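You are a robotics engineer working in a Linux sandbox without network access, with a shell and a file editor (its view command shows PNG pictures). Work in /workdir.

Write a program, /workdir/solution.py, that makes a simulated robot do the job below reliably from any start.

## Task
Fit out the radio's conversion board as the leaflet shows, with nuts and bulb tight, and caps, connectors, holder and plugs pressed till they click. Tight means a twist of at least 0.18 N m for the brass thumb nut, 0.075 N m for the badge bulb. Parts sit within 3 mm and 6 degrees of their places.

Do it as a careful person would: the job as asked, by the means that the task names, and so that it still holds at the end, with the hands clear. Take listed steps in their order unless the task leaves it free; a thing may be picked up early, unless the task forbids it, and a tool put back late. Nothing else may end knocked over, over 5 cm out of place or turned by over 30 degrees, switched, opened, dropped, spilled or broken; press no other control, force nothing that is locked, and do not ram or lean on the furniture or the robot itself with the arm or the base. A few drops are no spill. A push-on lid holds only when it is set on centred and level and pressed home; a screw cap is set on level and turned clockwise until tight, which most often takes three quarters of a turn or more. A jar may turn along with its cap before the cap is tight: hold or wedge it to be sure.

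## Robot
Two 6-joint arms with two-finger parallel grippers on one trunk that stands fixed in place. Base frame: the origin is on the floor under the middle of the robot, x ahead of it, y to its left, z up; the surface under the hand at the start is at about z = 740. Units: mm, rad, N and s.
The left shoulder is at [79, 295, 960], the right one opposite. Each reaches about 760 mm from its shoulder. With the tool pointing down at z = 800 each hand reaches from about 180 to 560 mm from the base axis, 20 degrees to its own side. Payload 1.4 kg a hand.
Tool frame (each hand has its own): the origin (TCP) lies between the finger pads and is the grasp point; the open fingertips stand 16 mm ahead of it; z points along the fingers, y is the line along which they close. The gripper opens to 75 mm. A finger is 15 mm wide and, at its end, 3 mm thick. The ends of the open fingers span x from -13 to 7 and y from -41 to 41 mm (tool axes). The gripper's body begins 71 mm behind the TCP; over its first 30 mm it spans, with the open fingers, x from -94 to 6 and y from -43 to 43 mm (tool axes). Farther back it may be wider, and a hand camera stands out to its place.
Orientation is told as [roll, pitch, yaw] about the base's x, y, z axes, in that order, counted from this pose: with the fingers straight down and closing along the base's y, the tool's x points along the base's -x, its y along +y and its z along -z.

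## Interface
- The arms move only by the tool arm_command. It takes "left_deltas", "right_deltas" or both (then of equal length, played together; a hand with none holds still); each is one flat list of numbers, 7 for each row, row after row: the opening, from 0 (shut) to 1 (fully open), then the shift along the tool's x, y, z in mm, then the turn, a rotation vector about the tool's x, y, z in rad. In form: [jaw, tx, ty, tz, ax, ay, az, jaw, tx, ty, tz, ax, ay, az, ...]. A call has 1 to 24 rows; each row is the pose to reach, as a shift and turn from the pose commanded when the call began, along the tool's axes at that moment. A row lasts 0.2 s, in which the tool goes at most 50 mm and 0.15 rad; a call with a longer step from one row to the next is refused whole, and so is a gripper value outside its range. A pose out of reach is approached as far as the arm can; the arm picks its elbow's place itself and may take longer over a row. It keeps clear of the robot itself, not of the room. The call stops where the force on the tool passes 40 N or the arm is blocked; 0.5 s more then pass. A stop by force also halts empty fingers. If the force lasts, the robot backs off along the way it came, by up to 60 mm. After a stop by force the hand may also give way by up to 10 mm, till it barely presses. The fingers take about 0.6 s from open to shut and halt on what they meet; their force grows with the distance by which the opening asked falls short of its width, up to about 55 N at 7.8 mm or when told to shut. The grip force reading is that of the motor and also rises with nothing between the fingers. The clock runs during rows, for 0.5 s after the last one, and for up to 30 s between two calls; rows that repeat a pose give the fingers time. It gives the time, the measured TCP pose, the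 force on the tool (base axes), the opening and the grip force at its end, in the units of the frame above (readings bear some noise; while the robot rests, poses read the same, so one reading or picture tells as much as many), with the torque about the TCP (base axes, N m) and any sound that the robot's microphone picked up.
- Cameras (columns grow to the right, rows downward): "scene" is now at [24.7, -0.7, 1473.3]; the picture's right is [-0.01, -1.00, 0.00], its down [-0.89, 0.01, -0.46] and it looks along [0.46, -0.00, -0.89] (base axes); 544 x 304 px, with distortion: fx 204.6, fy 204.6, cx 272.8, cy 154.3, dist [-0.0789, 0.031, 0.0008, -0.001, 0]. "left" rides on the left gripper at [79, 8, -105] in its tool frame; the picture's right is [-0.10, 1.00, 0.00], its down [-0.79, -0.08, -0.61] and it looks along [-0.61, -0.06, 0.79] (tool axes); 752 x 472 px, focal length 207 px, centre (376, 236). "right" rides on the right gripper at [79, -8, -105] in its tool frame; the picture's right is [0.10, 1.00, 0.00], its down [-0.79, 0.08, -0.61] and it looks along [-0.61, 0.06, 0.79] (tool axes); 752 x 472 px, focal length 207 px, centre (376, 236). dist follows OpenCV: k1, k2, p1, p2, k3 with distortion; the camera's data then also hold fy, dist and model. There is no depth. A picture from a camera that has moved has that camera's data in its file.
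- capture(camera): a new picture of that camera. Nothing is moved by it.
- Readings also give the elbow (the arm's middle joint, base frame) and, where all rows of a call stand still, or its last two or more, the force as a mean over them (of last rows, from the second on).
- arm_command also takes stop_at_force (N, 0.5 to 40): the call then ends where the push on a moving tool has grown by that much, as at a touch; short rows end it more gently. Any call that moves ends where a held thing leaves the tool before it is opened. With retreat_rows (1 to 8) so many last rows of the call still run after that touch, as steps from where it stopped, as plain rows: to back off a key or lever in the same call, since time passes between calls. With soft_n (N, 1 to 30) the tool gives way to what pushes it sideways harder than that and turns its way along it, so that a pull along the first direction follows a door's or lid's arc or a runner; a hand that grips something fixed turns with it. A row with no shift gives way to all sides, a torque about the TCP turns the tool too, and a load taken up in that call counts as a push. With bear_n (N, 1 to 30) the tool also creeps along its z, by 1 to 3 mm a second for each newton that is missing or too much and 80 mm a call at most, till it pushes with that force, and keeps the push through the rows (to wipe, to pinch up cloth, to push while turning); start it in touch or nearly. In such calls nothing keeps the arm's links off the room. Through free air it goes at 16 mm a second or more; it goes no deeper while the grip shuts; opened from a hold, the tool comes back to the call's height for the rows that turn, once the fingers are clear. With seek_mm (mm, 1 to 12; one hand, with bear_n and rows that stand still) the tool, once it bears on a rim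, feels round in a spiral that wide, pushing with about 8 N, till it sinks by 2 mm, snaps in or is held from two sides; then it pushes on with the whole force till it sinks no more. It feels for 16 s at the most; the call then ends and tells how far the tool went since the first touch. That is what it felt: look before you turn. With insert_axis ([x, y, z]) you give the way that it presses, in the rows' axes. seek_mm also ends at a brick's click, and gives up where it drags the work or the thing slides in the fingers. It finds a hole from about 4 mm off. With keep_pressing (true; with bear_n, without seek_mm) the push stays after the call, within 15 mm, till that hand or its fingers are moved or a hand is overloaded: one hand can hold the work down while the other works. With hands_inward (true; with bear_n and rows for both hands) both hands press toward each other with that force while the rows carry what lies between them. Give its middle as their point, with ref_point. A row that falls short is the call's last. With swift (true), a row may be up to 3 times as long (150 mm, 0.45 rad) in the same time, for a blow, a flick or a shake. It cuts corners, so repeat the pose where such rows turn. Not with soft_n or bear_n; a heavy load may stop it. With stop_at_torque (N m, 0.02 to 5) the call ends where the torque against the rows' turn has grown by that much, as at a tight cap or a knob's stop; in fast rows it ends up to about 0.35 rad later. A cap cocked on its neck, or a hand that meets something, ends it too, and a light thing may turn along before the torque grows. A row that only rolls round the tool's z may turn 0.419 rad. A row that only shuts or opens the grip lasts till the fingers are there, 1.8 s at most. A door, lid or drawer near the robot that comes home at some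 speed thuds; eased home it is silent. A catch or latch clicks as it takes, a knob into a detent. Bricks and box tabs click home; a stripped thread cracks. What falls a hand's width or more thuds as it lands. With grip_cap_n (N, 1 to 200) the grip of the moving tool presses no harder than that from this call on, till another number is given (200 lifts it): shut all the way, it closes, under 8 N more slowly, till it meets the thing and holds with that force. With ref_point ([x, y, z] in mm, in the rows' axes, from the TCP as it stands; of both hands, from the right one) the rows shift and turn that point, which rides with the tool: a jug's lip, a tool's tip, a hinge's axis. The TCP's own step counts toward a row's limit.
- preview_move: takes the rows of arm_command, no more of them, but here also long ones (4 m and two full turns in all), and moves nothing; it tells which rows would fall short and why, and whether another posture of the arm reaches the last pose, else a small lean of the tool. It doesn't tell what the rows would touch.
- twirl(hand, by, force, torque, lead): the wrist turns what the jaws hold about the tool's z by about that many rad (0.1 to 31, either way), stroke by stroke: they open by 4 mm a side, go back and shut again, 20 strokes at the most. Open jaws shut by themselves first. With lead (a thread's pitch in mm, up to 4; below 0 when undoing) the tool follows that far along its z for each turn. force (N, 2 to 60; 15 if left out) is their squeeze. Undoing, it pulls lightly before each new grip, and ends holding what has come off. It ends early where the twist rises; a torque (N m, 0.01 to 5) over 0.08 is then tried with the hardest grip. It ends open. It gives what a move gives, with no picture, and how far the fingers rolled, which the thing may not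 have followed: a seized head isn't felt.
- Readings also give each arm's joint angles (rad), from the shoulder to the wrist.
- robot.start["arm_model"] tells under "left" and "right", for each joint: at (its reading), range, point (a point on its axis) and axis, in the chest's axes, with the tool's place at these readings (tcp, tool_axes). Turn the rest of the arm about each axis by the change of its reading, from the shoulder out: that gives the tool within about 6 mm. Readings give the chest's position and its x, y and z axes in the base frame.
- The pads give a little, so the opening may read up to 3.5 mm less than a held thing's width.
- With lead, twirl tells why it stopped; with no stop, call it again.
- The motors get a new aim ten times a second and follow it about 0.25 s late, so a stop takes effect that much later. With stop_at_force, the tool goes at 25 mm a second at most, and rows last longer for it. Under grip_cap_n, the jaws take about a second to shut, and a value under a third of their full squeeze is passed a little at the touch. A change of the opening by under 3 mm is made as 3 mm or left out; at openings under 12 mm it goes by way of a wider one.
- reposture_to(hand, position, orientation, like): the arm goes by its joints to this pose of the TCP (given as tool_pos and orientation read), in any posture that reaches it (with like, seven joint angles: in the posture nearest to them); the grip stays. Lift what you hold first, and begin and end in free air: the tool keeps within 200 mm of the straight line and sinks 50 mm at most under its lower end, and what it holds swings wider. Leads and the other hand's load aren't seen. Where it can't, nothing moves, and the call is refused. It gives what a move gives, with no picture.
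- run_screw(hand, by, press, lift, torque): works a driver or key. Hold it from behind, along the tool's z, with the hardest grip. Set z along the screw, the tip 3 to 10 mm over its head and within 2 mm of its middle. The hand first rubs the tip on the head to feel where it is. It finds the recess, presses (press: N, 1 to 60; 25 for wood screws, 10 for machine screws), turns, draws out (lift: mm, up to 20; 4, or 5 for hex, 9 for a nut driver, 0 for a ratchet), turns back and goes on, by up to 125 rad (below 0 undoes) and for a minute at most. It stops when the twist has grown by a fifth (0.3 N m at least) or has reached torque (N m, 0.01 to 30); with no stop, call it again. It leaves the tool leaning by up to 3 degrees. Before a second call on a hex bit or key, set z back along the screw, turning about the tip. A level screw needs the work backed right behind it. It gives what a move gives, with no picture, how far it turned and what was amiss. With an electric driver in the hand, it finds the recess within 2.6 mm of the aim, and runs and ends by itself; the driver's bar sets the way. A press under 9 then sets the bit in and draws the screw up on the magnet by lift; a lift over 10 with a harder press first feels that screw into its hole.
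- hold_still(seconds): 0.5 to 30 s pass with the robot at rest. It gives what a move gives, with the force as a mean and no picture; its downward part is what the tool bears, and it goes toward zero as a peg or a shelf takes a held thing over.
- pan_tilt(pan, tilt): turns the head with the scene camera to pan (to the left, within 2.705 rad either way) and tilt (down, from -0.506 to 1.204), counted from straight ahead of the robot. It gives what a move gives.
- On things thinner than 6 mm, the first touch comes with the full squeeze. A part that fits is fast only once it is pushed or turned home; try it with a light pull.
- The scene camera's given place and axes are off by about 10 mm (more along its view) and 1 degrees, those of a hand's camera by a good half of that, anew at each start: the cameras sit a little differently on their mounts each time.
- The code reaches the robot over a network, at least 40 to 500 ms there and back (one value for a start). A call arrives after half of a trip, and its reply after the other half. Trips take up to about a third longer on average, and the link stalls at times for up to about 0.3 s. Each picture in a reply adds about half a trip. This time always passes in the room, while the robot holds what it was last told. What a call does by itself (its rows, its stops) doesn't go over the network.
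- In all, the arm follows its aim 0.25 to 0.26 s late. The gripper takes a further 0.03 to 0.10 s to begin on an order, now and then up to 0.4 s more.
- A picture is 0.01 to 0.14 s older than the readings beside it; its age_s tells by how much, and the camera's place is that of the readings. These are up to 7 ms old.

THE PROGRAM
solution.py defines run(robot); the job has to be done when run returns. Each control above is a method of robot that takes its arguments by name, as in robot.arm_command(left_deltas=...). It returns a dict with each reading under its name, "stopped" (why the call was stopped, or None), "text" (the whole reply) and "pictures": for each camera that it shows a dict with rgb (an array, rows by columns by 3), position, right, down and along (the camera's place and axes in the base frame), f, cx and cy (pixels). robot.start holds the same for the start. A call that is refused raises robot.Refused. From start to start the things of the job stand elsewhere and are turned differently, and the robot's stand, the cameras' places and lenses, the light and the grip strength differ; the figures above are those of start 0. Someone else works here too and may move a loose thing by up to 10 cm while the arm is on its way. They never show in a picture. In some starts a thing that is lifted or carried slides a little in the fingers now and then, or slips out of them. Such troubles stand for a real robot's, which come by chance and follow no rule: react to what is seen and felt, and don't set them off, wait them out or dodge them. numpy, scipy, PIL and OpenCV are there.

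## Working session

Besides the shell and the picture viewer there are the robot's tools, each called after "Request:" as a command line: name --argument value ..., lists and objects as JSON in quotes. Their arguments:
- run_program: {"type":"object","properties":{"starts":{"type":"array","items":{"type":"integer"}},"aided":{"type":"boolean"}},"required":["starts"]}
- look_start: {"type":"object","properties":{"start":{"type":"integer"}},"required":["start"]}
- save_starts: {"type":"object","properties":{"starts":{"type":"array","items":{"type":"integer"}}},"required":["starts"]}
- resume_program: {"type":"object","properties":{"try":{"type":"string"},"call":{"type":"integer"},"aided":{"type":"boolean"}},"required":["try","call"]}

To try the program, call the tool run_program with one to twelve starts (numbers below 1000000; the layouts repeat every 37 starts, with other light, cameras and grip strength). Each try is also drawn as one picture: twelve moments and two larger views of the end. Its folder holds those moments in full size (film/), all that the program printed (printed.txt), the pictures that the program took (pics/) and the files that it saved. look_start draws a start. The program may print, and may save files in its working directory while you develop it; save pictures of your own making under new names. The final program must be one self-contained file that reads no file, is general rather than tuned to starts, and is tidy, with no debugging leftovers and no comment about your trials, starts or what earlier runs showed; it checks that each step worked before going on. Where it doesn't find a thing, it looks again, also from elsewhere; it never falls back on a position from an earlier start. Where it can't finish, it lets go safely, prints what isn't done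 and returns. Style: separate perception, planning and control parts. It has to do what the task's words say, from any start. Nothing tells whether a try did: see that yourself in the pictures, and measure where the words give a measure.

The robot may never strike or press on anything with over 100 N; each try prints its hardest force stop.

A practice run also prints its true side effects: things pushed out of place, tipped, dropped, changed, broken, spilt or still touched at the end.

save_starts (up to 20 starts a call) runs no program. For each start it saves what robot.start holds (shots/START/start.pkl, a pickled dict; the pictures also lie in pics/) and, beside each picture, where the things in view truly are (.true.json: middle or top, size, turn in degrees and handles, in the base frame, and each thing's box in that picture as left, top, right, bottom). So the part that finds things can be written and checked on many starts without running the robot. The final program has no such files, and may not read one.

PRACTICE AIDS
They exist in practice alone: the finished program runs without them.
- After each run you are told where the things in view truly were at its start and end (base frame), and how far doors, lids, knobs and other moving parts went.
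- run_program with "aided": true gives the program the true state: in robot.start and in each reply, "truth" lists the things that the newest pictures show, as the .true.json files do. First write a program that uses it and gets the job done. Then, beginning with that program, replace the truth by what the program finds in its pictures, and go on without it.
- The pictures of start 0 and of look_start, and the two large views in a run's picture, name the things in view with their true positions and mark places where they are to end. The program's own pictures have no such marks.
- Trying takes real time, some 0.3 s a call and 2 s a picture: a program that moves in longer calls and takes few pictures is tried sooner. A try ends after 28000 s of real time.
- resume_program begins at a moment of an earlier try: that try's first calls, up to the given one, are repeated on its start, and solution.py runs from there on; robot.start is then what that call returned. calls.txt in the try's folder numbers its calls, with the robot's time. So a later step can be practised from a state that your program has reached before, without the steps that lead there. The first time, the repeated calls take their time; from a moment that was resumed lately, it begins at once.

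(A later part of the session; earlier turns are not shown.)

View /workdir/v/a.png

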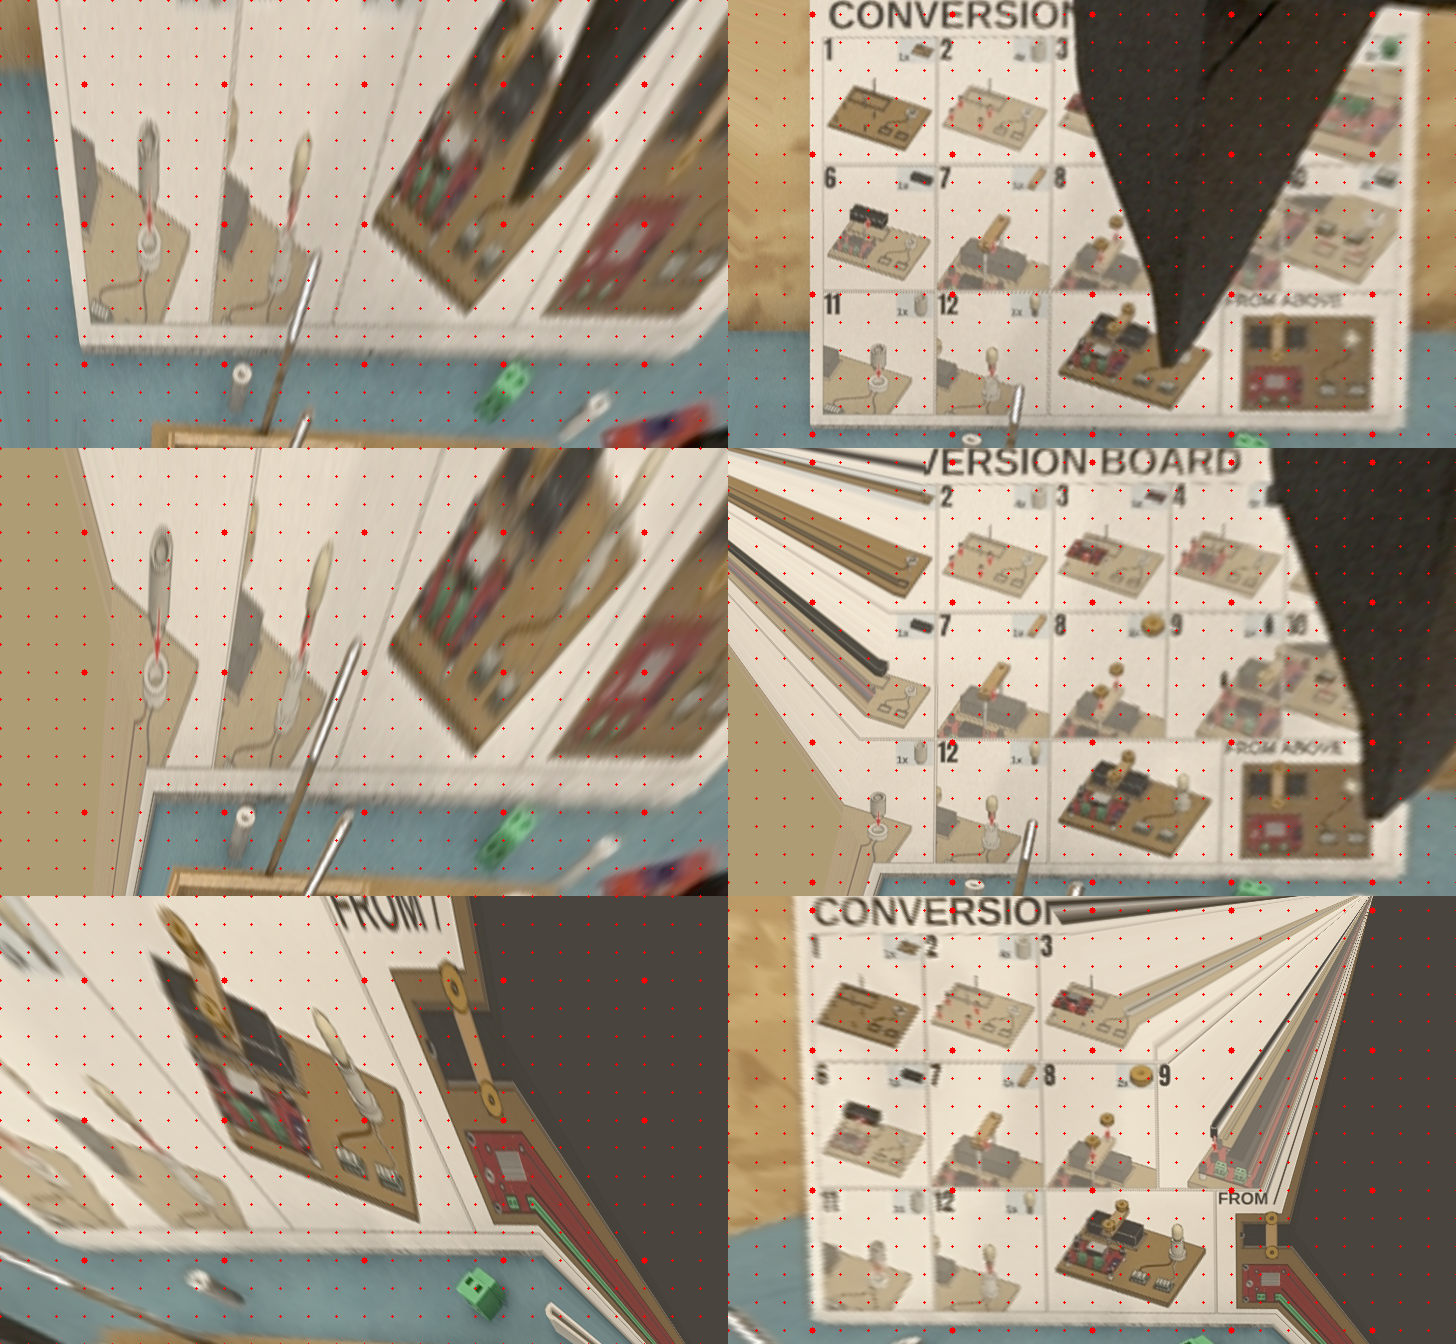

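View /workdir/v/b.png

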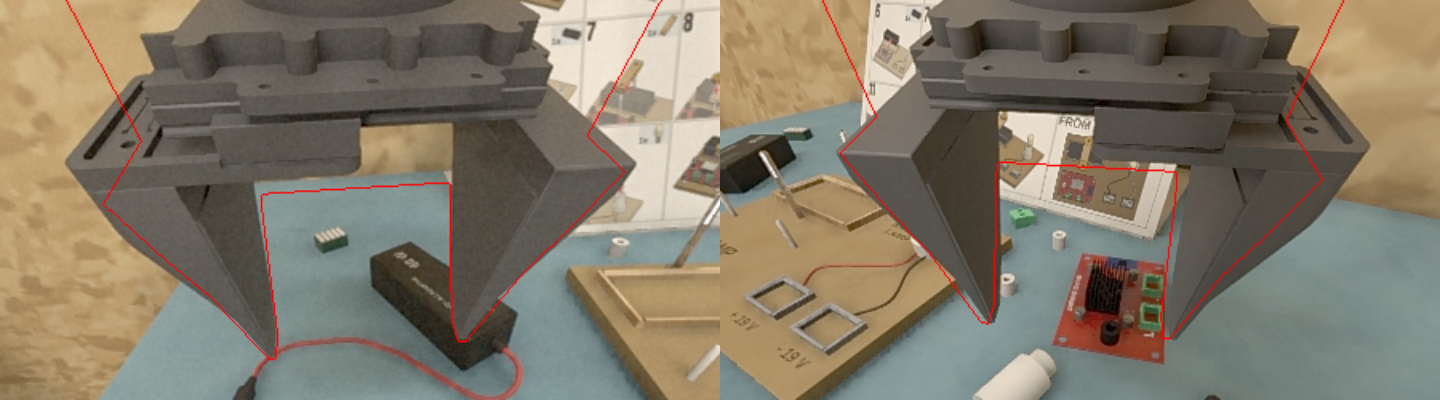

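```bash
cd /workdir && cat build.sh && wc -l src/*.py && cat src/a_geometry.py
```

```text
#!/bin/bash
cd /workdir && cat src/?_*.py > dev/prog.py
  126 src/a_geometry.py
  285 src/b_models.py
  186 src/c_belief.py
  341 src/d_vision.py
  188 src/e_scene.py
 1126 total
"""Fits out the radio's conversion board in the order of its leaflet.

Geometry and models   poses, the arms' kinematics, shapes of the gripper and the parts
Perception            one Kalman filter over arms and things, fed by model edges in pictures
Planning              grasps, regrasps on the mat, viewpoints and free paths
Control               moving, gripping, setting in, pressing and screwing
Job                   the leaflet's steps, each checked before the next

Units are mm, rad and N. A pose is a 4 x 4 matrix, a twist is (shift, rotation vector).
"""
from dataclasses import dataclass

import cv2
import numpy as np
from numpy.linalg import inv, norm
from scipy import ndimage
from scipy.spatial import ConvexHull
from scipy.spatial.transform import Rotation

# ======================================================================================
# Geometry
# ======================================================================================

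TABLE = 740.0
DEG = np.pi / 180
UP = np.array([0.0, 0.0, 1.0])
FINGERS_DOWN = np.diag([-1.0, 1.0, -1.0])


def rot(axis, angle):
    """Rotation matrices about "x", "y" or "z"; angle may be an array."""
    k = "xyz".index(axis)
    i, j = (k + 1) % 3, (k + 2) % 3
    R = np.zeros(np.shape(angle) + (3, 3))
    R[..., k, k] = 1
    R[..., i, i] = R[..., j, j] = np.cos(angle)
    R[..., j, i] = np.sin(angle)
    R[..., i, j] = -R[..., j, i]
    return R


def pose(R=np.eye(3), p=(0, 0, 0)):
    M = np.zeros(np.broadcast_shapes(np.shape(R)[:-2], np.shape(p)[:-1]) + (4, 4))
    M[..., :3, :3], M[..., :3, 3], M[..., 3, 3] = R, p, 1
    return M


def shifted(M, by):
    return pose(M[..., :3, :3], M[..., :3, 3] + by)


def apply(M, points):
    """Points of the frame M, in the frame that M is given in."""
    points = np.asarray(points, float)
    origin = M[..., :3, 3] if points.ndim == 1 else M[..., None, :3, 3]
    return points @ np.swapaxes(M[..., :3, :3], -1, -2) + origin


def twist(x, centre=np.zeros(3)):
    R = Rotation.from_rotvec(x[3:]).as_matrix()
    return pose(R, x[:3] + centre - R @ centre)


def untwist(M, centre=np.zeros(3)):
    return np.r_[apply(M, centre) - centre, Rotation.from_matrix(M[:3, :3]).as_rotvec()]


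def adjoint(M):
    """Takes small twists of the frame M to the frame that M is given in."""
    R = M[:3, :3]
    return np.block([[R, np.cross(M[:3, 3], R.T).T], [np.zeros((3, 3)), R]])


def tool_axes(yaw, tilt):
    """Fingers closing level; a positive tilt points them outward along the yaw."""
    return rot("z", yaw) @ rot("y", -np.asarray(tilt, float)) @ FINGERS_DOWN


def unit(v):
    return v / (norm(v, axis=-1, keepdims=True) + 1e-12)


# Nominal kinematics; side is 1 for the left arm and -1 for its mirror image.
JOINT_LOW = np.array([-2.583, -1.535, 0.035, -1.535, 0.035, -2.059])
JOINT_HIGH = np.array([3.019, 2.059, 3.054, 1.535, 3.106, 2.059])
UPPER_ARM, FOREARM, WRIST_LINK = 264.0, np.array([245.0, 0.0, 60.0]), 74.0
WRIST_TO_TCP = np.array([44.0, 0.0, 166.3])


def shoulder(side):
    return np.array([60.0, 300.0 * side, 960.0])


def chain(side, q):
    """Tool pose, and a point on and the direction of each joint's axis."""
    R1 = rot("z", -side * q[0])
    R2 = R1 @ rot("y", q[1])
    R3 = R2 @ rot("y", q[2] - np.pi / 2)
    R4 = R3 @ rot("y", q[3] - np.pi / 2)
    R5 = R4 @ rot("x", side * (q[4] - np.pi / 2))
    R6 = R5 @ rot("z", side * q[5]) @ FINGERS_DOWN
    points = np.cumsum([shoulder(side), 20 * R1[:, 0], UPPER_ARM * R2[:, 2], R3 @ FOREARM,
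                        -WRIST_LINK * R4[:, 2], np.zeros(3)], axis=0)
    axes = np.array([-side * UP, *[R1[:, 1]] * 3, side * R4[:, 0], side * R5[:, 2]])
    return pose(R6, points[5] + R6 @ WRIST_TO_TCP), points, axes


def solve_joints(side, M):
    """Joint angles for tool poses, and the elbow's bend (negative out of reach)."""
    R = M[..., :3, :3]
    x, y, z = np.moveaxis(M[..., :3, 3] - R @ WRIST_TO_TCP - shoulder(side), -1, 0)
    bearing = np.arctan2(y, x)
    Q = rot("z", -bearing) @ R @ FINGERS_DOWN
    pitch = np.arctan2(Q[..., 0, 2], Q[..., 2, 2])
    out, up = np.hypot(x, y) - 20 + WRIST_LINK * np.sin(pitch), z + WRIST_LINK * np.cos(pitch)
    fore = norm(FOREARM)
    cosine = (out ** 2 + up ** 2 - UPPER_ARM ** 2 - fore ** 2) / (2 * UPPER_ARM * fore)
    bend = np.arccos(np.clip(cosine, -1, 1))
    lift = np.arctan2(out, up) - np.arctan2(fore * np.sin(bend), UPPER_ARM + fore * np.cos(bend))
    elbow = bend + np.arctan2(FOREARM[2], FOREARM[0])
    q = np.stack([-side * bearing, lift, elbow, pitch + np.pi - lift - elbow,
                  np.pi / 2 + side * np.arcsin(np.clip(-Q[..., 1, 2], -1, 1)),
                  side * np.arctan2(Q[..., 1, 0], Q[..., 1, 1])], -1)
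    return q, np.where(cosine > 1, 1 - cosine, bend)
```

```bash
cd /workdir && cat src/b_models.py
```

```text
# ======================================================================================
# Models
# ======================================================================================

# Colours of level faces, in a picture scaled so that the mat has the colour MAT.
MAT, SHADED_MAT = (80, 103, 103), (58, 68, 56)
WHITE, CREAM, BLACK, GREY = (205, 190, 168), (195, 172, 122), (37, 33, 29), (48, 44, 40)
GREEN, DARK_GREEN, RED, BLUE = (88, 152, 90), (33, 55, 33), (125, 30, 17), (40, 35, 70)
WOOD, MDF, BRASS, STEEL = (170, 126, 76), (129, 97, 52), (140, 94, 18), (130, 116, 98)


class Solid:
    """A convex piece of a model: it can be hit by rays, outlined and kept clear of."""

    def __init__(self, corners, colour, sharp=True, shade=0.44):
        self.corners = np.array(corners, float)
        self.low, self.high = self.corners.min(0), self.corners.max(0)
        self.middle, self.radius = (self.low + self.high) / 2, norm(self.high - self.low) / 2
        self.colour, self.sharp, self.shade = np.array(colour, float), sharp, shade
        self.bulky = (self.high - self.low).min() > 0.6


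class Prism(Solid):
    """The convex hull of some corners."""

    def __init__(self, corners, colour, **looks):
        super().__init__(corners, colour, **looks)
        hull = ConvexHull(self.corners)
        planes = hull.equations.round(6) + 0.0
        self.planes = np.unique(planes, axis=0)
        self.ridges = [self.corners[np.delete(face, k)]
                       for i, face in enumerate(hull.simplices)
                       for k, j in enumerate(hull.neighbors[i])
                       if j > i and planes[i, :3] @ planes[j, :3] < 0.99]

    def hit(self, origin, rays):
        slope = rays @ self.planes[:, :3].T
        t = -(self.planes[:, :3] @ origin + self.planes[:, 3]) / np.where(slope == 0, 1e-9, slope)
        entries = np.where(slope < 0, t, -np.inf)
        first = entries.max(1)
        inside = (first > 0) & (first <= np.where(slope < 0, np.inf, t).min(1))
        return np.where(inside, first, np.inf), self.planes[entries.argmax(1), :3]

    def outline(self, eye, step):
        for a, b in self.ridges:
            yield from _dots_on_line(a, b, step)

    def distance(self, points):
        beyond = np.maximum(self.low - points, points - self.high)
        return np.maximum((points @ self.planes[:, :3].T + self.planes[:, 3]).max(-1),
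                          norm(np.maximum(beyond, 0), axis=-1) + np.minimum(beyond.max(-1), 0))


class Cone(Solid):
    """An upright frustum between two (height, radius) rings."""

    def __init__(self, xy, foot, top, colour, **looks):
        self.centre = np.array([*xy, 0.0])
        (self.z0, self.r0), (self.z1, self.r1) = foot, top
        self.flare = (self.r1 - self.r0) / (self.z1 - self.z0)
        super().__init__([self.centre + (r * np.cos(a), r * np.sin(a), z)
                          for z, r in (foot, top) for a in np.arange(12) * np.pi / 6],
                         colour, **looks)

    def hit(self, origin, rays):
        o = origin - self.centre
        r, rise = self.r0 + self.flare * (o[2] - self.z0), self.flare * rays[:, 2]
        a, b = (rays[:, :2] ** 2).sum(1) - rise ** 2 + 1e-12, rays[:, :2] @ o[:2] - r * rise
        root = b * b - a * (o[:2] @ o[:2] - r * r)
        t = (-b - np.sqrt(np.maximum(root, 0))) / a
        p = o + t[:, None] * rays
        t[(root <= 0) | (t <= 0) | (p[:, 2] < self.z0) | (p[:, 2] > self.z1)] = np.inf
        normals = unit(unit(p * (1, 1, 0)) - self.flare * UP)
        if not self.z0 <= o[2] <= self.z1:
            z, r, way = (self.z1, self.r1, 1) if o[2] > self.z1 else (self.z0, self.r0, -1)
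            to_end = (z - o[2]) / (rays[:, 2] + 1e-12)
            on_end = (to_end > 0) & (norm(o[:2] + to_end[:, None] * rays[:, :2], axis=1) <= r)
            t[on_end], normals[on_end] = to_end[on_end], way * UP
        return t, normals

    def outline(self, eye, step):
        for z, r in ((self.z1, self.r1), (self.z0, self.r0))[:1 + self.bulky]:
            if r > step / 2:
                n = int(np.clip(2 * np.pi * r / step, 8, 32))
                spokes = rot("z", np.arange(n) * 2 * np.pi / n)
                yield self.centre + r * spokes[:, :, 0] + z * UP, spokes[:, :, 1]
        e = eye - self.centre
        cosine = (self.r0 + self.flare * (e[2] - self.z0)) / norm(e[:2])
        if abs(cosine) < 1:
            for u in rot("z", np.arctan2(e[1], e[0]) + np.arccos(cosine) * np.r_[1, -1])[:, :, 0]:
                yield from _dots_on_line(self.centre + u * self.r0 + self.z0 * UP,
                                         self.centre + u * self.r1 + self.z1 * UP, step)

    def distance(self, points):
        p = points - self.centre
        out = norm(p[..., :2], axis=-1) - max(self.r0, self.r1)
        over = np.maximum(self.z0 - p[..., 2], p[..., 2] - self.z1)
        return np.where((out > 0) & (over > 0), np.hypot(out, over), np.maximum(out, over))


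def _dots_on_line(a, b, step):
    length = norm(b - a)
    if length > 0.8 * step:
        n = min(int(length / step) + 1, 24)
        yield a + np.outer((np.arange(n) + 0.7) / (n + 0.4), b - a), np.tile(unit(b - a), (n, 1))


def slab(xy, size, z0, z1):
    return [(xy[0] + i * size[0] / 2, xy[1] + j * size[1] / 2, z)
            for i in (-1, 1) for j in (-1, 1) for z in (z0, z1)]


def block(xy, size, z0, z1, colour, **looks):
    return Prism(slab(xy, size, z0, z1), colour, **looks)


def rod(xy, radius, z0, z1, colour, **looks):
    return Cone(xy, (z0, radius), (z1, radius), colour, **looks)


def hole(xy, radius, z, colour):
    return rod(xy, radius, z - 0.05, z + 0.05, colour)


def lathe(profile, colour, **looks):
    return [Cone((0, 0), a, b, colour, **looks) for a, b in zip(profile, profile[1:]) if b[0] > a[0]]


def fence(xy, inner, wall, z0, z1, colour):
    (x, y), (a, b) = xy, inner
    return ([block((x, y + s * (b + wall) / 2), (a + 2 * wall, wall), z0, z1, colour) for s in (1, -1)]
            + [block((x + s * (a + wall) / 2, y), (wall, b), z0, z1, colour) for s in (1, -1)])


# One finger by levels along the tool's z: (z, rear edge, thickness); the front edge is at x = 6.
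FINGER = np.array([(14.5, -5, 3), (0, -16, 5), (-27, -40, 11), (-44, -60, 17), (-62, -94, 22)])
FINGER_FRONT, FULL_GAP = 6.0, 75.0
FINGER_SOLIDS = [Prism([(x, y, z) for z, rear, thick in levels for x in (FINGER_FRONT, rear)
                        for y in (0, thick)], GREY) for levels in (FINGER[:3], FINGER[2:])]
PALM_SOLIDS = [block((-44, 0), (100, 90), -100, -62, GREY)]


def _finger_balls():
    for z in (13, 10.5, 7.5, 4, 0, -5, -11, -18, -26, -35, -45, -55):
        rear, thick = (np.interp(-z, -FINGER[:, 0], FINGER[:, k]) for k in (1, 2))
        r = thick / 2
        for x in np.linspace(FINGER_FRONT - r, rear + r, int((FINGER_FRONT - rear) / thick) + 2):
            yield x, r, z, r


FINGER_BALLS = np.array(list(_finger_balls()))
PALM_BALLS = np.array(
    [(x, y, z, 10) for x in np.linspace(-85, -3, 6) for y in np.linspace(-36, 36, 5) for z in (-71, -92)]
    + [(-44, 0, z, 36) for z in (-125, -165, -205, -240)]
    + [(x, 0, -126, 13) for x in (10, 30, 50)] + [(86, y, -115, 20) for y in (-8, 8)])


def gripper_balls(gap):
    """Spheres (x, y, z, radius) that fill the gripper, in the tool frame."""
    finger = FINGER_BALLS + (0, gap / 2, 0, 0)
    return np.vstack([finger, finger * (1, -1, 1, 1), PALM_BALLS])


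def gripper_bodies(tool, gap):
    mirror = np.diag([1.0, -1.0, 1.0, 1.0])
    finger = pose(p=(0, gap / 2, 0))
    return [(FINGER_SOLIDS, tool @ finger), (FINGER_SOLIDS, tool @ mirror @ finger), (PALM_SOLIDS, tool)]


@dataclass(frozen=True)
class Grip:
    """Where a part is held: the fingers close along its "x" or "y" over `point`,
    which then lies `depth` ahead of the TCP."""
    axis: str
    width: float
    point: tuple
    depth: float


UPRIGHT, UPSIDE_DOWN, ON_SIDE = np.eye(3), rot("x", np.pi), rot("y", np.pi / 2)
ON_BACK, ON_FACE, ON_OTHER_SIDE = rot("x", -np.pi / 2), rot("x", np.pi / 2), rot("y", -np.pi / 2)


@dataclass(eq=False)
class Kind:
    """A kind of thing. Its frame stands at the middle of its foot, as it is fitted."""
    name: str
    solids: list
    palette: tuple = ()         # the colours by which it is spotted
    count: int = 1
    rests: tuple = (UPRIGHT,)   # the ways in which it can lie, the usual one first
    turns: int = 1              # how often it looks the same in a turn about z; 0 if round
    grips: tuple = ()
    squeeze: float = 40.0
    entry: float = 0.0          # how deep it goes into its place
    self_righting: float = 0.0  # the lean from which it safely settles upright

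    def __post_init__(self):
        self.corners = np.vstack([s.corners for s in self.solids])
        self.low, self.high = self.corners.min(0), self.corners.max(0)
        self.middle = (self.low + self.high) / 2
        self.radius = norm(self.corners - self.middle, axis=1).max()

    def resting(self, R, xy, floor=TABLE):
        """The pose with axes R and the middle over xy, touching the floor."""
        middle, lowest = R @ self.middle, (R[..., 2, :] @ self.corners.T).min(-1)
        return pose(R, (np.asarray(xy) @ np.eye(2, 3) - middle) * (1, 1, 0)
                    + np.multiply.outer(floor - lowest, UP))


BOARD_TOP, POST_TOP, STUD_TOP, PCB = 15.0, 41.0, 75.0, 1.6
AMP_AT, TRAY_AT, SEAT_AT = np.array([-62.65, -44.9]), np.array([-58.5, 52.5]), (86, 50.5)
CLIPS_AT, STUDS_AT = [(44, -52), (100, -52)], [TRAY_AT + (0, y) for y in (34, -34)]
AMP_HOLES = [(x, y) for y in (32, -32) for x in (-49, 49)]
SOCKETS_AT, JACK_AT = [(-18, -27), (18, -27)], (-42, 0)

BOARD = Kind("board", [
    block((0, 0), (260, 190), 3, BOARD_TOP, MDF),
    *[rod(AMP_AT + xy, 1.8, BOARD_TOP, POST_TOP, WHITE) for xy in AMP_HOLES],
    *[rod(xy, 2.7, BOARD_TOP, STUD_TOP, STEEL, sharp=False) for xy in STUDS_AT],
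    *fence(TRAY_AT, (113, 44.5), 4.2, BOARD_TOP, 20.6, (165, 120, 72)),
    *[s for xy in CLIPS_AT for s in fence(xy, (31, 21), 3, BOARD_TOP, 20, (135, 128, 122))],
    rod(SEAT_AT, 18, BOARD_TOP, 27, WHITE), hole(SEAT_AT, 9.1, 27, (100, 85, 65))])
LEAFLET = Kind("leaflet", [
    Prism([(x, y, z) for x, z in ((0, 0), (0, 6), (157, 257), (175, 0)) for y in (-212, 212)],
          WHITE, shade=0.1)])
STAND = Kind("stand", [
    block((0, 0), (40, 100), 0, 17, WOOD),
    hole((0, 27), 9.75, 17, (120, 90, 55)), hole((0, -27), 7.5, 17, (120, 90, 55))], (WOOD,))
SPACER = Kind("spacer", [
    rod((0, 0), 6, 0, 14, WHITE), *[hole((0, 0), 2.3, z, (90, 85, 75)) for z in (0, 14)]],
    (WHITE,), count=4, rests=(UPRIGHT, ON_SIDE), turns=0, grips=(Grip("y", 12, (0, 0, 8), 9),),
    entry=26, self_righting=25 * DEG)
AMP = Kind("amplifier", [
    block((0, 0), (110, 76), 0, PCB, RED), *[hole(xy, 2.45, PCB, MAT) for xy in AMP_HOLES],
    block((0, 9), (38, 26), PCB, 23, (16, 14, 12)), block((46, 0), (15.4, 28.5), PCB, 2.1, BLUE),
    rod(JACK_AT, 7, PCB, 13, BLACK), hole(JACK_AT, 3.5, 13, (8, 6, 6)),
    *[s for xy in SOCKETS_AT for s in fence(xy, (15.8, 10.8), 2.2, PCB, 8.6, GREEN)],
    *[rod((x, y), 4, PCB, 9.7, STEEL) for x in (-27, 27) for y in (-11, 24.3)]],
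    (RED, BLACK, GREEN, BLUE), grips=(Grip("y", 26, (0, 9, 15), 6), Grip("x", 38, (0, 7, 17), 8)), squeeze=50, entry=12)
CAP = Kind("cap", [
    *lathe([(0, 5.9), (13.1, 5.9), (15, 4)], BLACK), hole((0, 0), 2.7, 0, (8, 7, 6))],
    (BLACK,), count=4, rests=(ON_SIDE, UPRIGHT, UPSIDE_DOWN), turns=0, grips=(Grip("y", 12, (0, 0, 7.5), 9.5),),
    squeeze=55, entry=10.4, self_righting=25 * DEG)
TERMINAL = Kind("terminal block", [
    block((0, 0), (15.2, 10.2), 0, 7, GREEN), block((0, 0), (17, 13), 7, 22, GREEN),
    *[block((x, -6.5), (4, 0.1), 10, 15, (35, 50, 25)) for x in (-4, 4)],
    *[hole((x, 0), 2.5, 22, STEEL) for x in (-4, 4)]],
    (GREEN,), count=2, rests=(ON_BACK, ON_FACE, UPRIGHT, ON_SIDE, ON_OTHER_SIDE, UPSIDE_DOWN),
    grips=(Grip("x", 17, (0, 0, 15), 9), Grip("y", 13, (0, 0, 15), 9)),
    squeeze=55, entry=7, self_righting=10 * DEG)
SUPPLY = Kind("power supply", [
    Prism(slab((0, 0), (110, 43), 3, 29) + slab((0, 0), (104, 37), 0, 32), BLACK),
    block((-60, 0), (10, 7.5), 13, 20.5, BLACK)],
    (BLACK,), grips=tuple(Grip("y", 43, (x, 0, 21), 3) for x in (0, -17, 17, -28, 28)), squeeze=55, entry=5.6)
BAR = Kind("clamp bar", [
    block((0, 0), (22, 90), 0, 12, WOOD),
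    *[hole((0, y), 3.65, z, (60, 50, 35)) for y in (-34, 34) for z in (0, 12)]],
    (WOOD,), rests=(UPRIGHT, ON_SIDE), turns=2, grips=(Grip("x", 22, (0, 0, 6.5), 9.5),), entry=28)
NUT = Kind("thumb nut", [
    *lathe([(0, 7.7), (7, 7.7), (7, 13), (15, 13)], BRASS),
    *[hole((0, 0), 3, z, (50, 45, 25)) for z in (0, 15)]],
    (BRASS,), count=2, rests=(UPRIGHT, UPSIDE_DOWN), turns=0, grips=(Grip("y", 26, (0, 0, 11), 8),), entry=16)
PLUG = Kind("plug", [
    rod((0, 0), 2.75, 0, 9, STEEL, sharp=False),
    *lathe([(9, 5.8), (30.5, 5.8), (30.5, 4.2), (40.5, 2.4)], BLACK)],
    (BLACK,), rests=(ON_SIDE,), turns=0, grips=(Grip("y", 11.6, (0, 0, 21), 9.5),), squeeze=55, entry=9)
LEVER = Kind("lever connector", [
    block((0, 0), (30, 20), 0, 12.5, DARK_GREEN),
    *[block((5.67 * i, 0), (4.3, 16.3), 12.5, 14, WHITE) for i in range(-2, 3)]],
    (DARK_GREEN, WHITE), count=2, rests=(UPRIGHT, ON_BACK, ON_SIDE, UPSIDE_DOWN), turns=2,
    grips=(Grip("y", 20, (0, 0, 9.5), 11), Grip("x", 30, (0, 0, 9.5), 11)), squeeze=55, entry=5)
HOLDER = Kind("lamp holder", [
    *lathe([(0, 9), (11, 9), (11, 13.1), (45.3, 13.1)], WHITE, shade=0.3),
    hole((0, 0), 6.3, 45.3, (140, 125, 110))],
    (WHITE,), rests=(ON_SIDE, UPRIGHT, UPSIDE_DOWN), turns=0, grips=(Grip("y", 26, (0, 0, 30), 4),),
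    squeeze=55, entry=11, self_righting=8 * DEG)
BULB = Kind("bulb", [
    rod((0, 0), 5.9, 0, 20.4, STEEL, sharp=False),
    *lathe([(20.4, 6.9), (26.6, 11.2), (46.3, 11.2), (52.6, 8.6), (56, 3.2)], CREAM, shade=0.1)],
    (CREAM,), rests=(ON_SIDE,), turns=0, grips=(Grip("y", 22.4, (0, 0, 37), 5.5),), squeeze=20, entry=18)

LOOSE_KINDS = (AMP, SUPPLY, STAND, BAR, HOLDER, BULB, LEVER, NUT, TERMINAL, PLUG, SPACER, CAP)
```

```bash
cd /workdir && cat src/c_belief.py
```

```text
# ======================================================================================
# Perception: what is believed
# ======================================================================================

class Belief:
    """The joint uncertainty of arms and things. Each member keeps its own best guess."""

    def __init__(self):
        self.cov, self.members = np.zeros((0, 0)), []

    def admit(self, member, spread):
        n = len(self.cov)
        self.cov = np.pad(self.cov, (0, len(spread)))
        self.cov[n:, n:] = np.diag(np.square(spread))
        self.members.append(member)
        return slice(n, len(self.cov))

    def spread(self, A):
        return A @ self.cov @ A.T

    def update(self, A, H, g, noise):
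        """Takes in normal equations H z = g on z = A x + noise, x being the errors."""
        gain = self.cov @ A.T @ inv(np.eye(len(A)) + H @ (self.spread(A) + noise))
        correction = gain @ g
        self.cov = self.cov - gain @ H @ A @ self.cov
        self.cov = (self.cov + self.cov.T) / 2
        for member in self.members:
            member.nudge(correction[member.slot])

    def replace(self, slot, A, noise):
        """The errors in a slot become A x + noise."""
        rows = A @ self.cov
        own = rows @ A.T + noise
        self.cov[slot], self.cov[:, slot] = rows, rows.T
        self.cov[slot, slot] = own

    def selector(self, slot):
        return np.eye(len(self.cov))[slot]


class Arm:
    """Where a tool and its camera truly are, given what the motors read."""
    OFFSET, BASE, MOUNT, PLAY, LOCAL = (slice(0, 6), slice(6, 12), slice(12, 18),
                                        slice(18, 20), slice(20, 26))
    LOCAL_SPREAD = np.array([0.035, 0.035, 0.045, 0.07, 0.07, 0.07]) * DEG
    SPREAD = np.r_[np.array([1.1, 0.8, 0.8, 2.5, 2.0, 3.0]) * DEG, 5, 5, 3, 0.3 * DEG, 0.4 * DEG,
                   0.3 * DEG, [4] * 3, [0.4 * DEG] * 3, [0.08 * DEG] * 2, LOCAL_SPREAD]

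    def __init__(self, belief, name, start):
        self.belief, self.name, self.side = belief, name, 1 if name == "left" else -1
        self.slot = belief.admit(self, self.SPREAD)
        self.errors = np.zeros(len(self.SPREAD))
        self.errors[[1, 9, 10, 18, 19]] = np.array([0.7, 0.22 * self.side, -0.6, 0.06, 0.06]) * DEG  # sag
        self.told_mount = inv(self.told_pose(start)) @ camera_pose(start["pictures"][name])
        self.q = solve_joints(self.side, self.told_pose(start))[0]
        self.gap = start[name + "_finger_gap"]

    def told_pose(self, reply):
        R = Rotation.from_euler("xyz", reply[self.name + "_orientation"]).as_matrix()
        return pose(R @ FINGERS_DOWN, reply[self.name + "_tool_pos"])

    def read(self, told):
        """Takes a new reading; the part of the error that is local to a posture fades."""
        q = solve_joints(self.side, told)[0]
        keep = np.exp(-norm((q - self.q) * (2, 2, 2, 1, 1, 1)) / 0.8)
        local = slice(self.slot.start + self.LOCAL.start, self.slot.stop)
        self.belief.replace(local, keep * self.belief.selector(local),
                            np.diag((1 - keep ** 2) * self.LOCAL_SPREAD ** 2))
        self.errors[self.LOCAL] *= keep
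        self.q = q

    def nudge(self, by):
        self.errors += by

    @property
    def base(self):
        return twist(self.errors[self.BASE], shoulder(self.side))

    def _hang(self, q):
        """The side to which the gripper's weight takes up the play of the wrist's joints."""
        tool, points, axes = chain(self.side, q + self.errors[self.OFFSET])
        return np.tanh((np.cross(apply(tool, (-39, 0, -96)) - points[3:5], -UP) * axes[3:5]).sum(1) / 6)

    def _true_joints(self, q):
        play = np.r_[0, 0, 0, self._hang(q) * self.errors[self.PLAY], 0]
        return q + self.errors[self.OFFSET] + self.errors[self.LOCAL] + play

    def pose_at(self, q):
        return self.base @ chain(self.side, self._true_joints(q))[0]

    @property
    def pose(self):
        return self.pose_at(self.q)

    @property
    def mount(self):
        return self.told_mount @ twist(self.errors[self.MOUNT])

    def reach(self, M):
        """Readings that put the tool at the poses M, and the room left to the joints' ends."""
        q, bend = solve_joints(self.side, inv(self.base) @ M)
        q = q - self.errors[self.OFFSET]
        room = np.minimum(q - JOINT_LOW, JOINT_HIGH - q).min(-1)
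        return q, np.minimum(room, (bend - self.errors[2] - 0.25) / 3)

    def joints_for(self, M):
        q = self.reach(M)[0]
        return q - (self._true_joints(q) - q - self.errors[self.OFFSET])

    def jacobian(self, camera=False):
        """The world twist of the tool, or of its camera, for each error of the belief."""
        _, points, axes = chain(self.side, self._true_joints(self.q))
        joints = adjoint(self.base) @ np.c_[np.cross(points, axes), axes].T
        mount = adjoint(self.pose @ self.mount) * camera
        own = np.c_[joints, adjoint(pose(p=shoulder(self.side))), mount,
                    joints[:, 3:5] * self._hang(self.q), joints]
        return own @ self.belief.selector(self.slot)


class Thing:
    """A thing that lies in the room (no parent), rides on another thing or is held by an arm."""

    def __init__(self, belief, kind):
        self.belief, self.kind = belief, kind
        self.slot = belief.admit(self, np.ones(6))
        self.parent, self.local, self.known = None, np.eye(4), False

    def nudge(self, by):
        self.local = self.local @ twist(by)

    @property
    def pose(self):
        return self.parent.pose @ self.local if self.parent else self.local

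    @property
    def middle(self):
        return apply(self.pose, self.kind.middle)

    @property
    def body(self):
        return self.kind.solids, self.pose

    @property
    def loose(self):
        return self.known and self.parent is None and self.kind in LOOSE_KINDS

    def rides_on(self, other):
        return self.parent is other or isinstance(self.parent, Thing) and self.parent.rides_on(other)

    def jacobian(self):
        own = adjoint(self.pose) @ self.belief.selector(self.slot)
        return own + self.parent.jacobian() if self.parent else own

    def _own_noise(self, spread, axes):
        A = adjoint(pose(self.pose[:3, :3].T @ axes, self.kind.middle))
        return A @ np.diag(np.square(spread)) @ A.T

    def put(self, M, spread, parent=None):
        """Starts afresh at M; spread is about the middle, in the room's axes."""
        self.parent, self.known = parent, True
        self.local = inv(parent.pose) @ M if parent else M
        self.belief.replace(self.slot, 0 * self.belief.selector(self.slot),
                            self._own_noise(spread, np.eye(3)))

    def loosen(self, spread, axes=np.eye(3)):
        self.belief.cov[self.slot, self.slot] += self._own_noise(spread, axes)

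    def hand_to(self, parent):
        """Changes the parent and keeps all that is known about the pose."""
        M, A = self.pose, self.jacobian() - (parent.jacobian() if parent else 0)
        self.belief.replace(self.slot, adjoint(inv(M)) @ A, 0)
        self.parent, self.local = parent, inv(parent.pose) @ M if parent else M

    def constrain(self, M, spread, axes=np.eye(3), against=None):
        """Takes it as measured that the thing is at M, which rides on `against`."""
        frame = pose(axes, self.middle)
        A = adjoint(inv(frame)) @ (self.jacobian() - (against.jacobian() if against else 0))
        H = np.diag(1 / np.square(spread))
        self.belief.update(A, H, H @ untwist(inv(frame) @ M @ inv(self.pose) @ frame), 0)


def camera_pose(picture):
    u, _, v = np.linalg.svd(np.array([picture["right"], picture["down"], picture["along"]]).T)
    return pose(u @ v, picture["position"])
```

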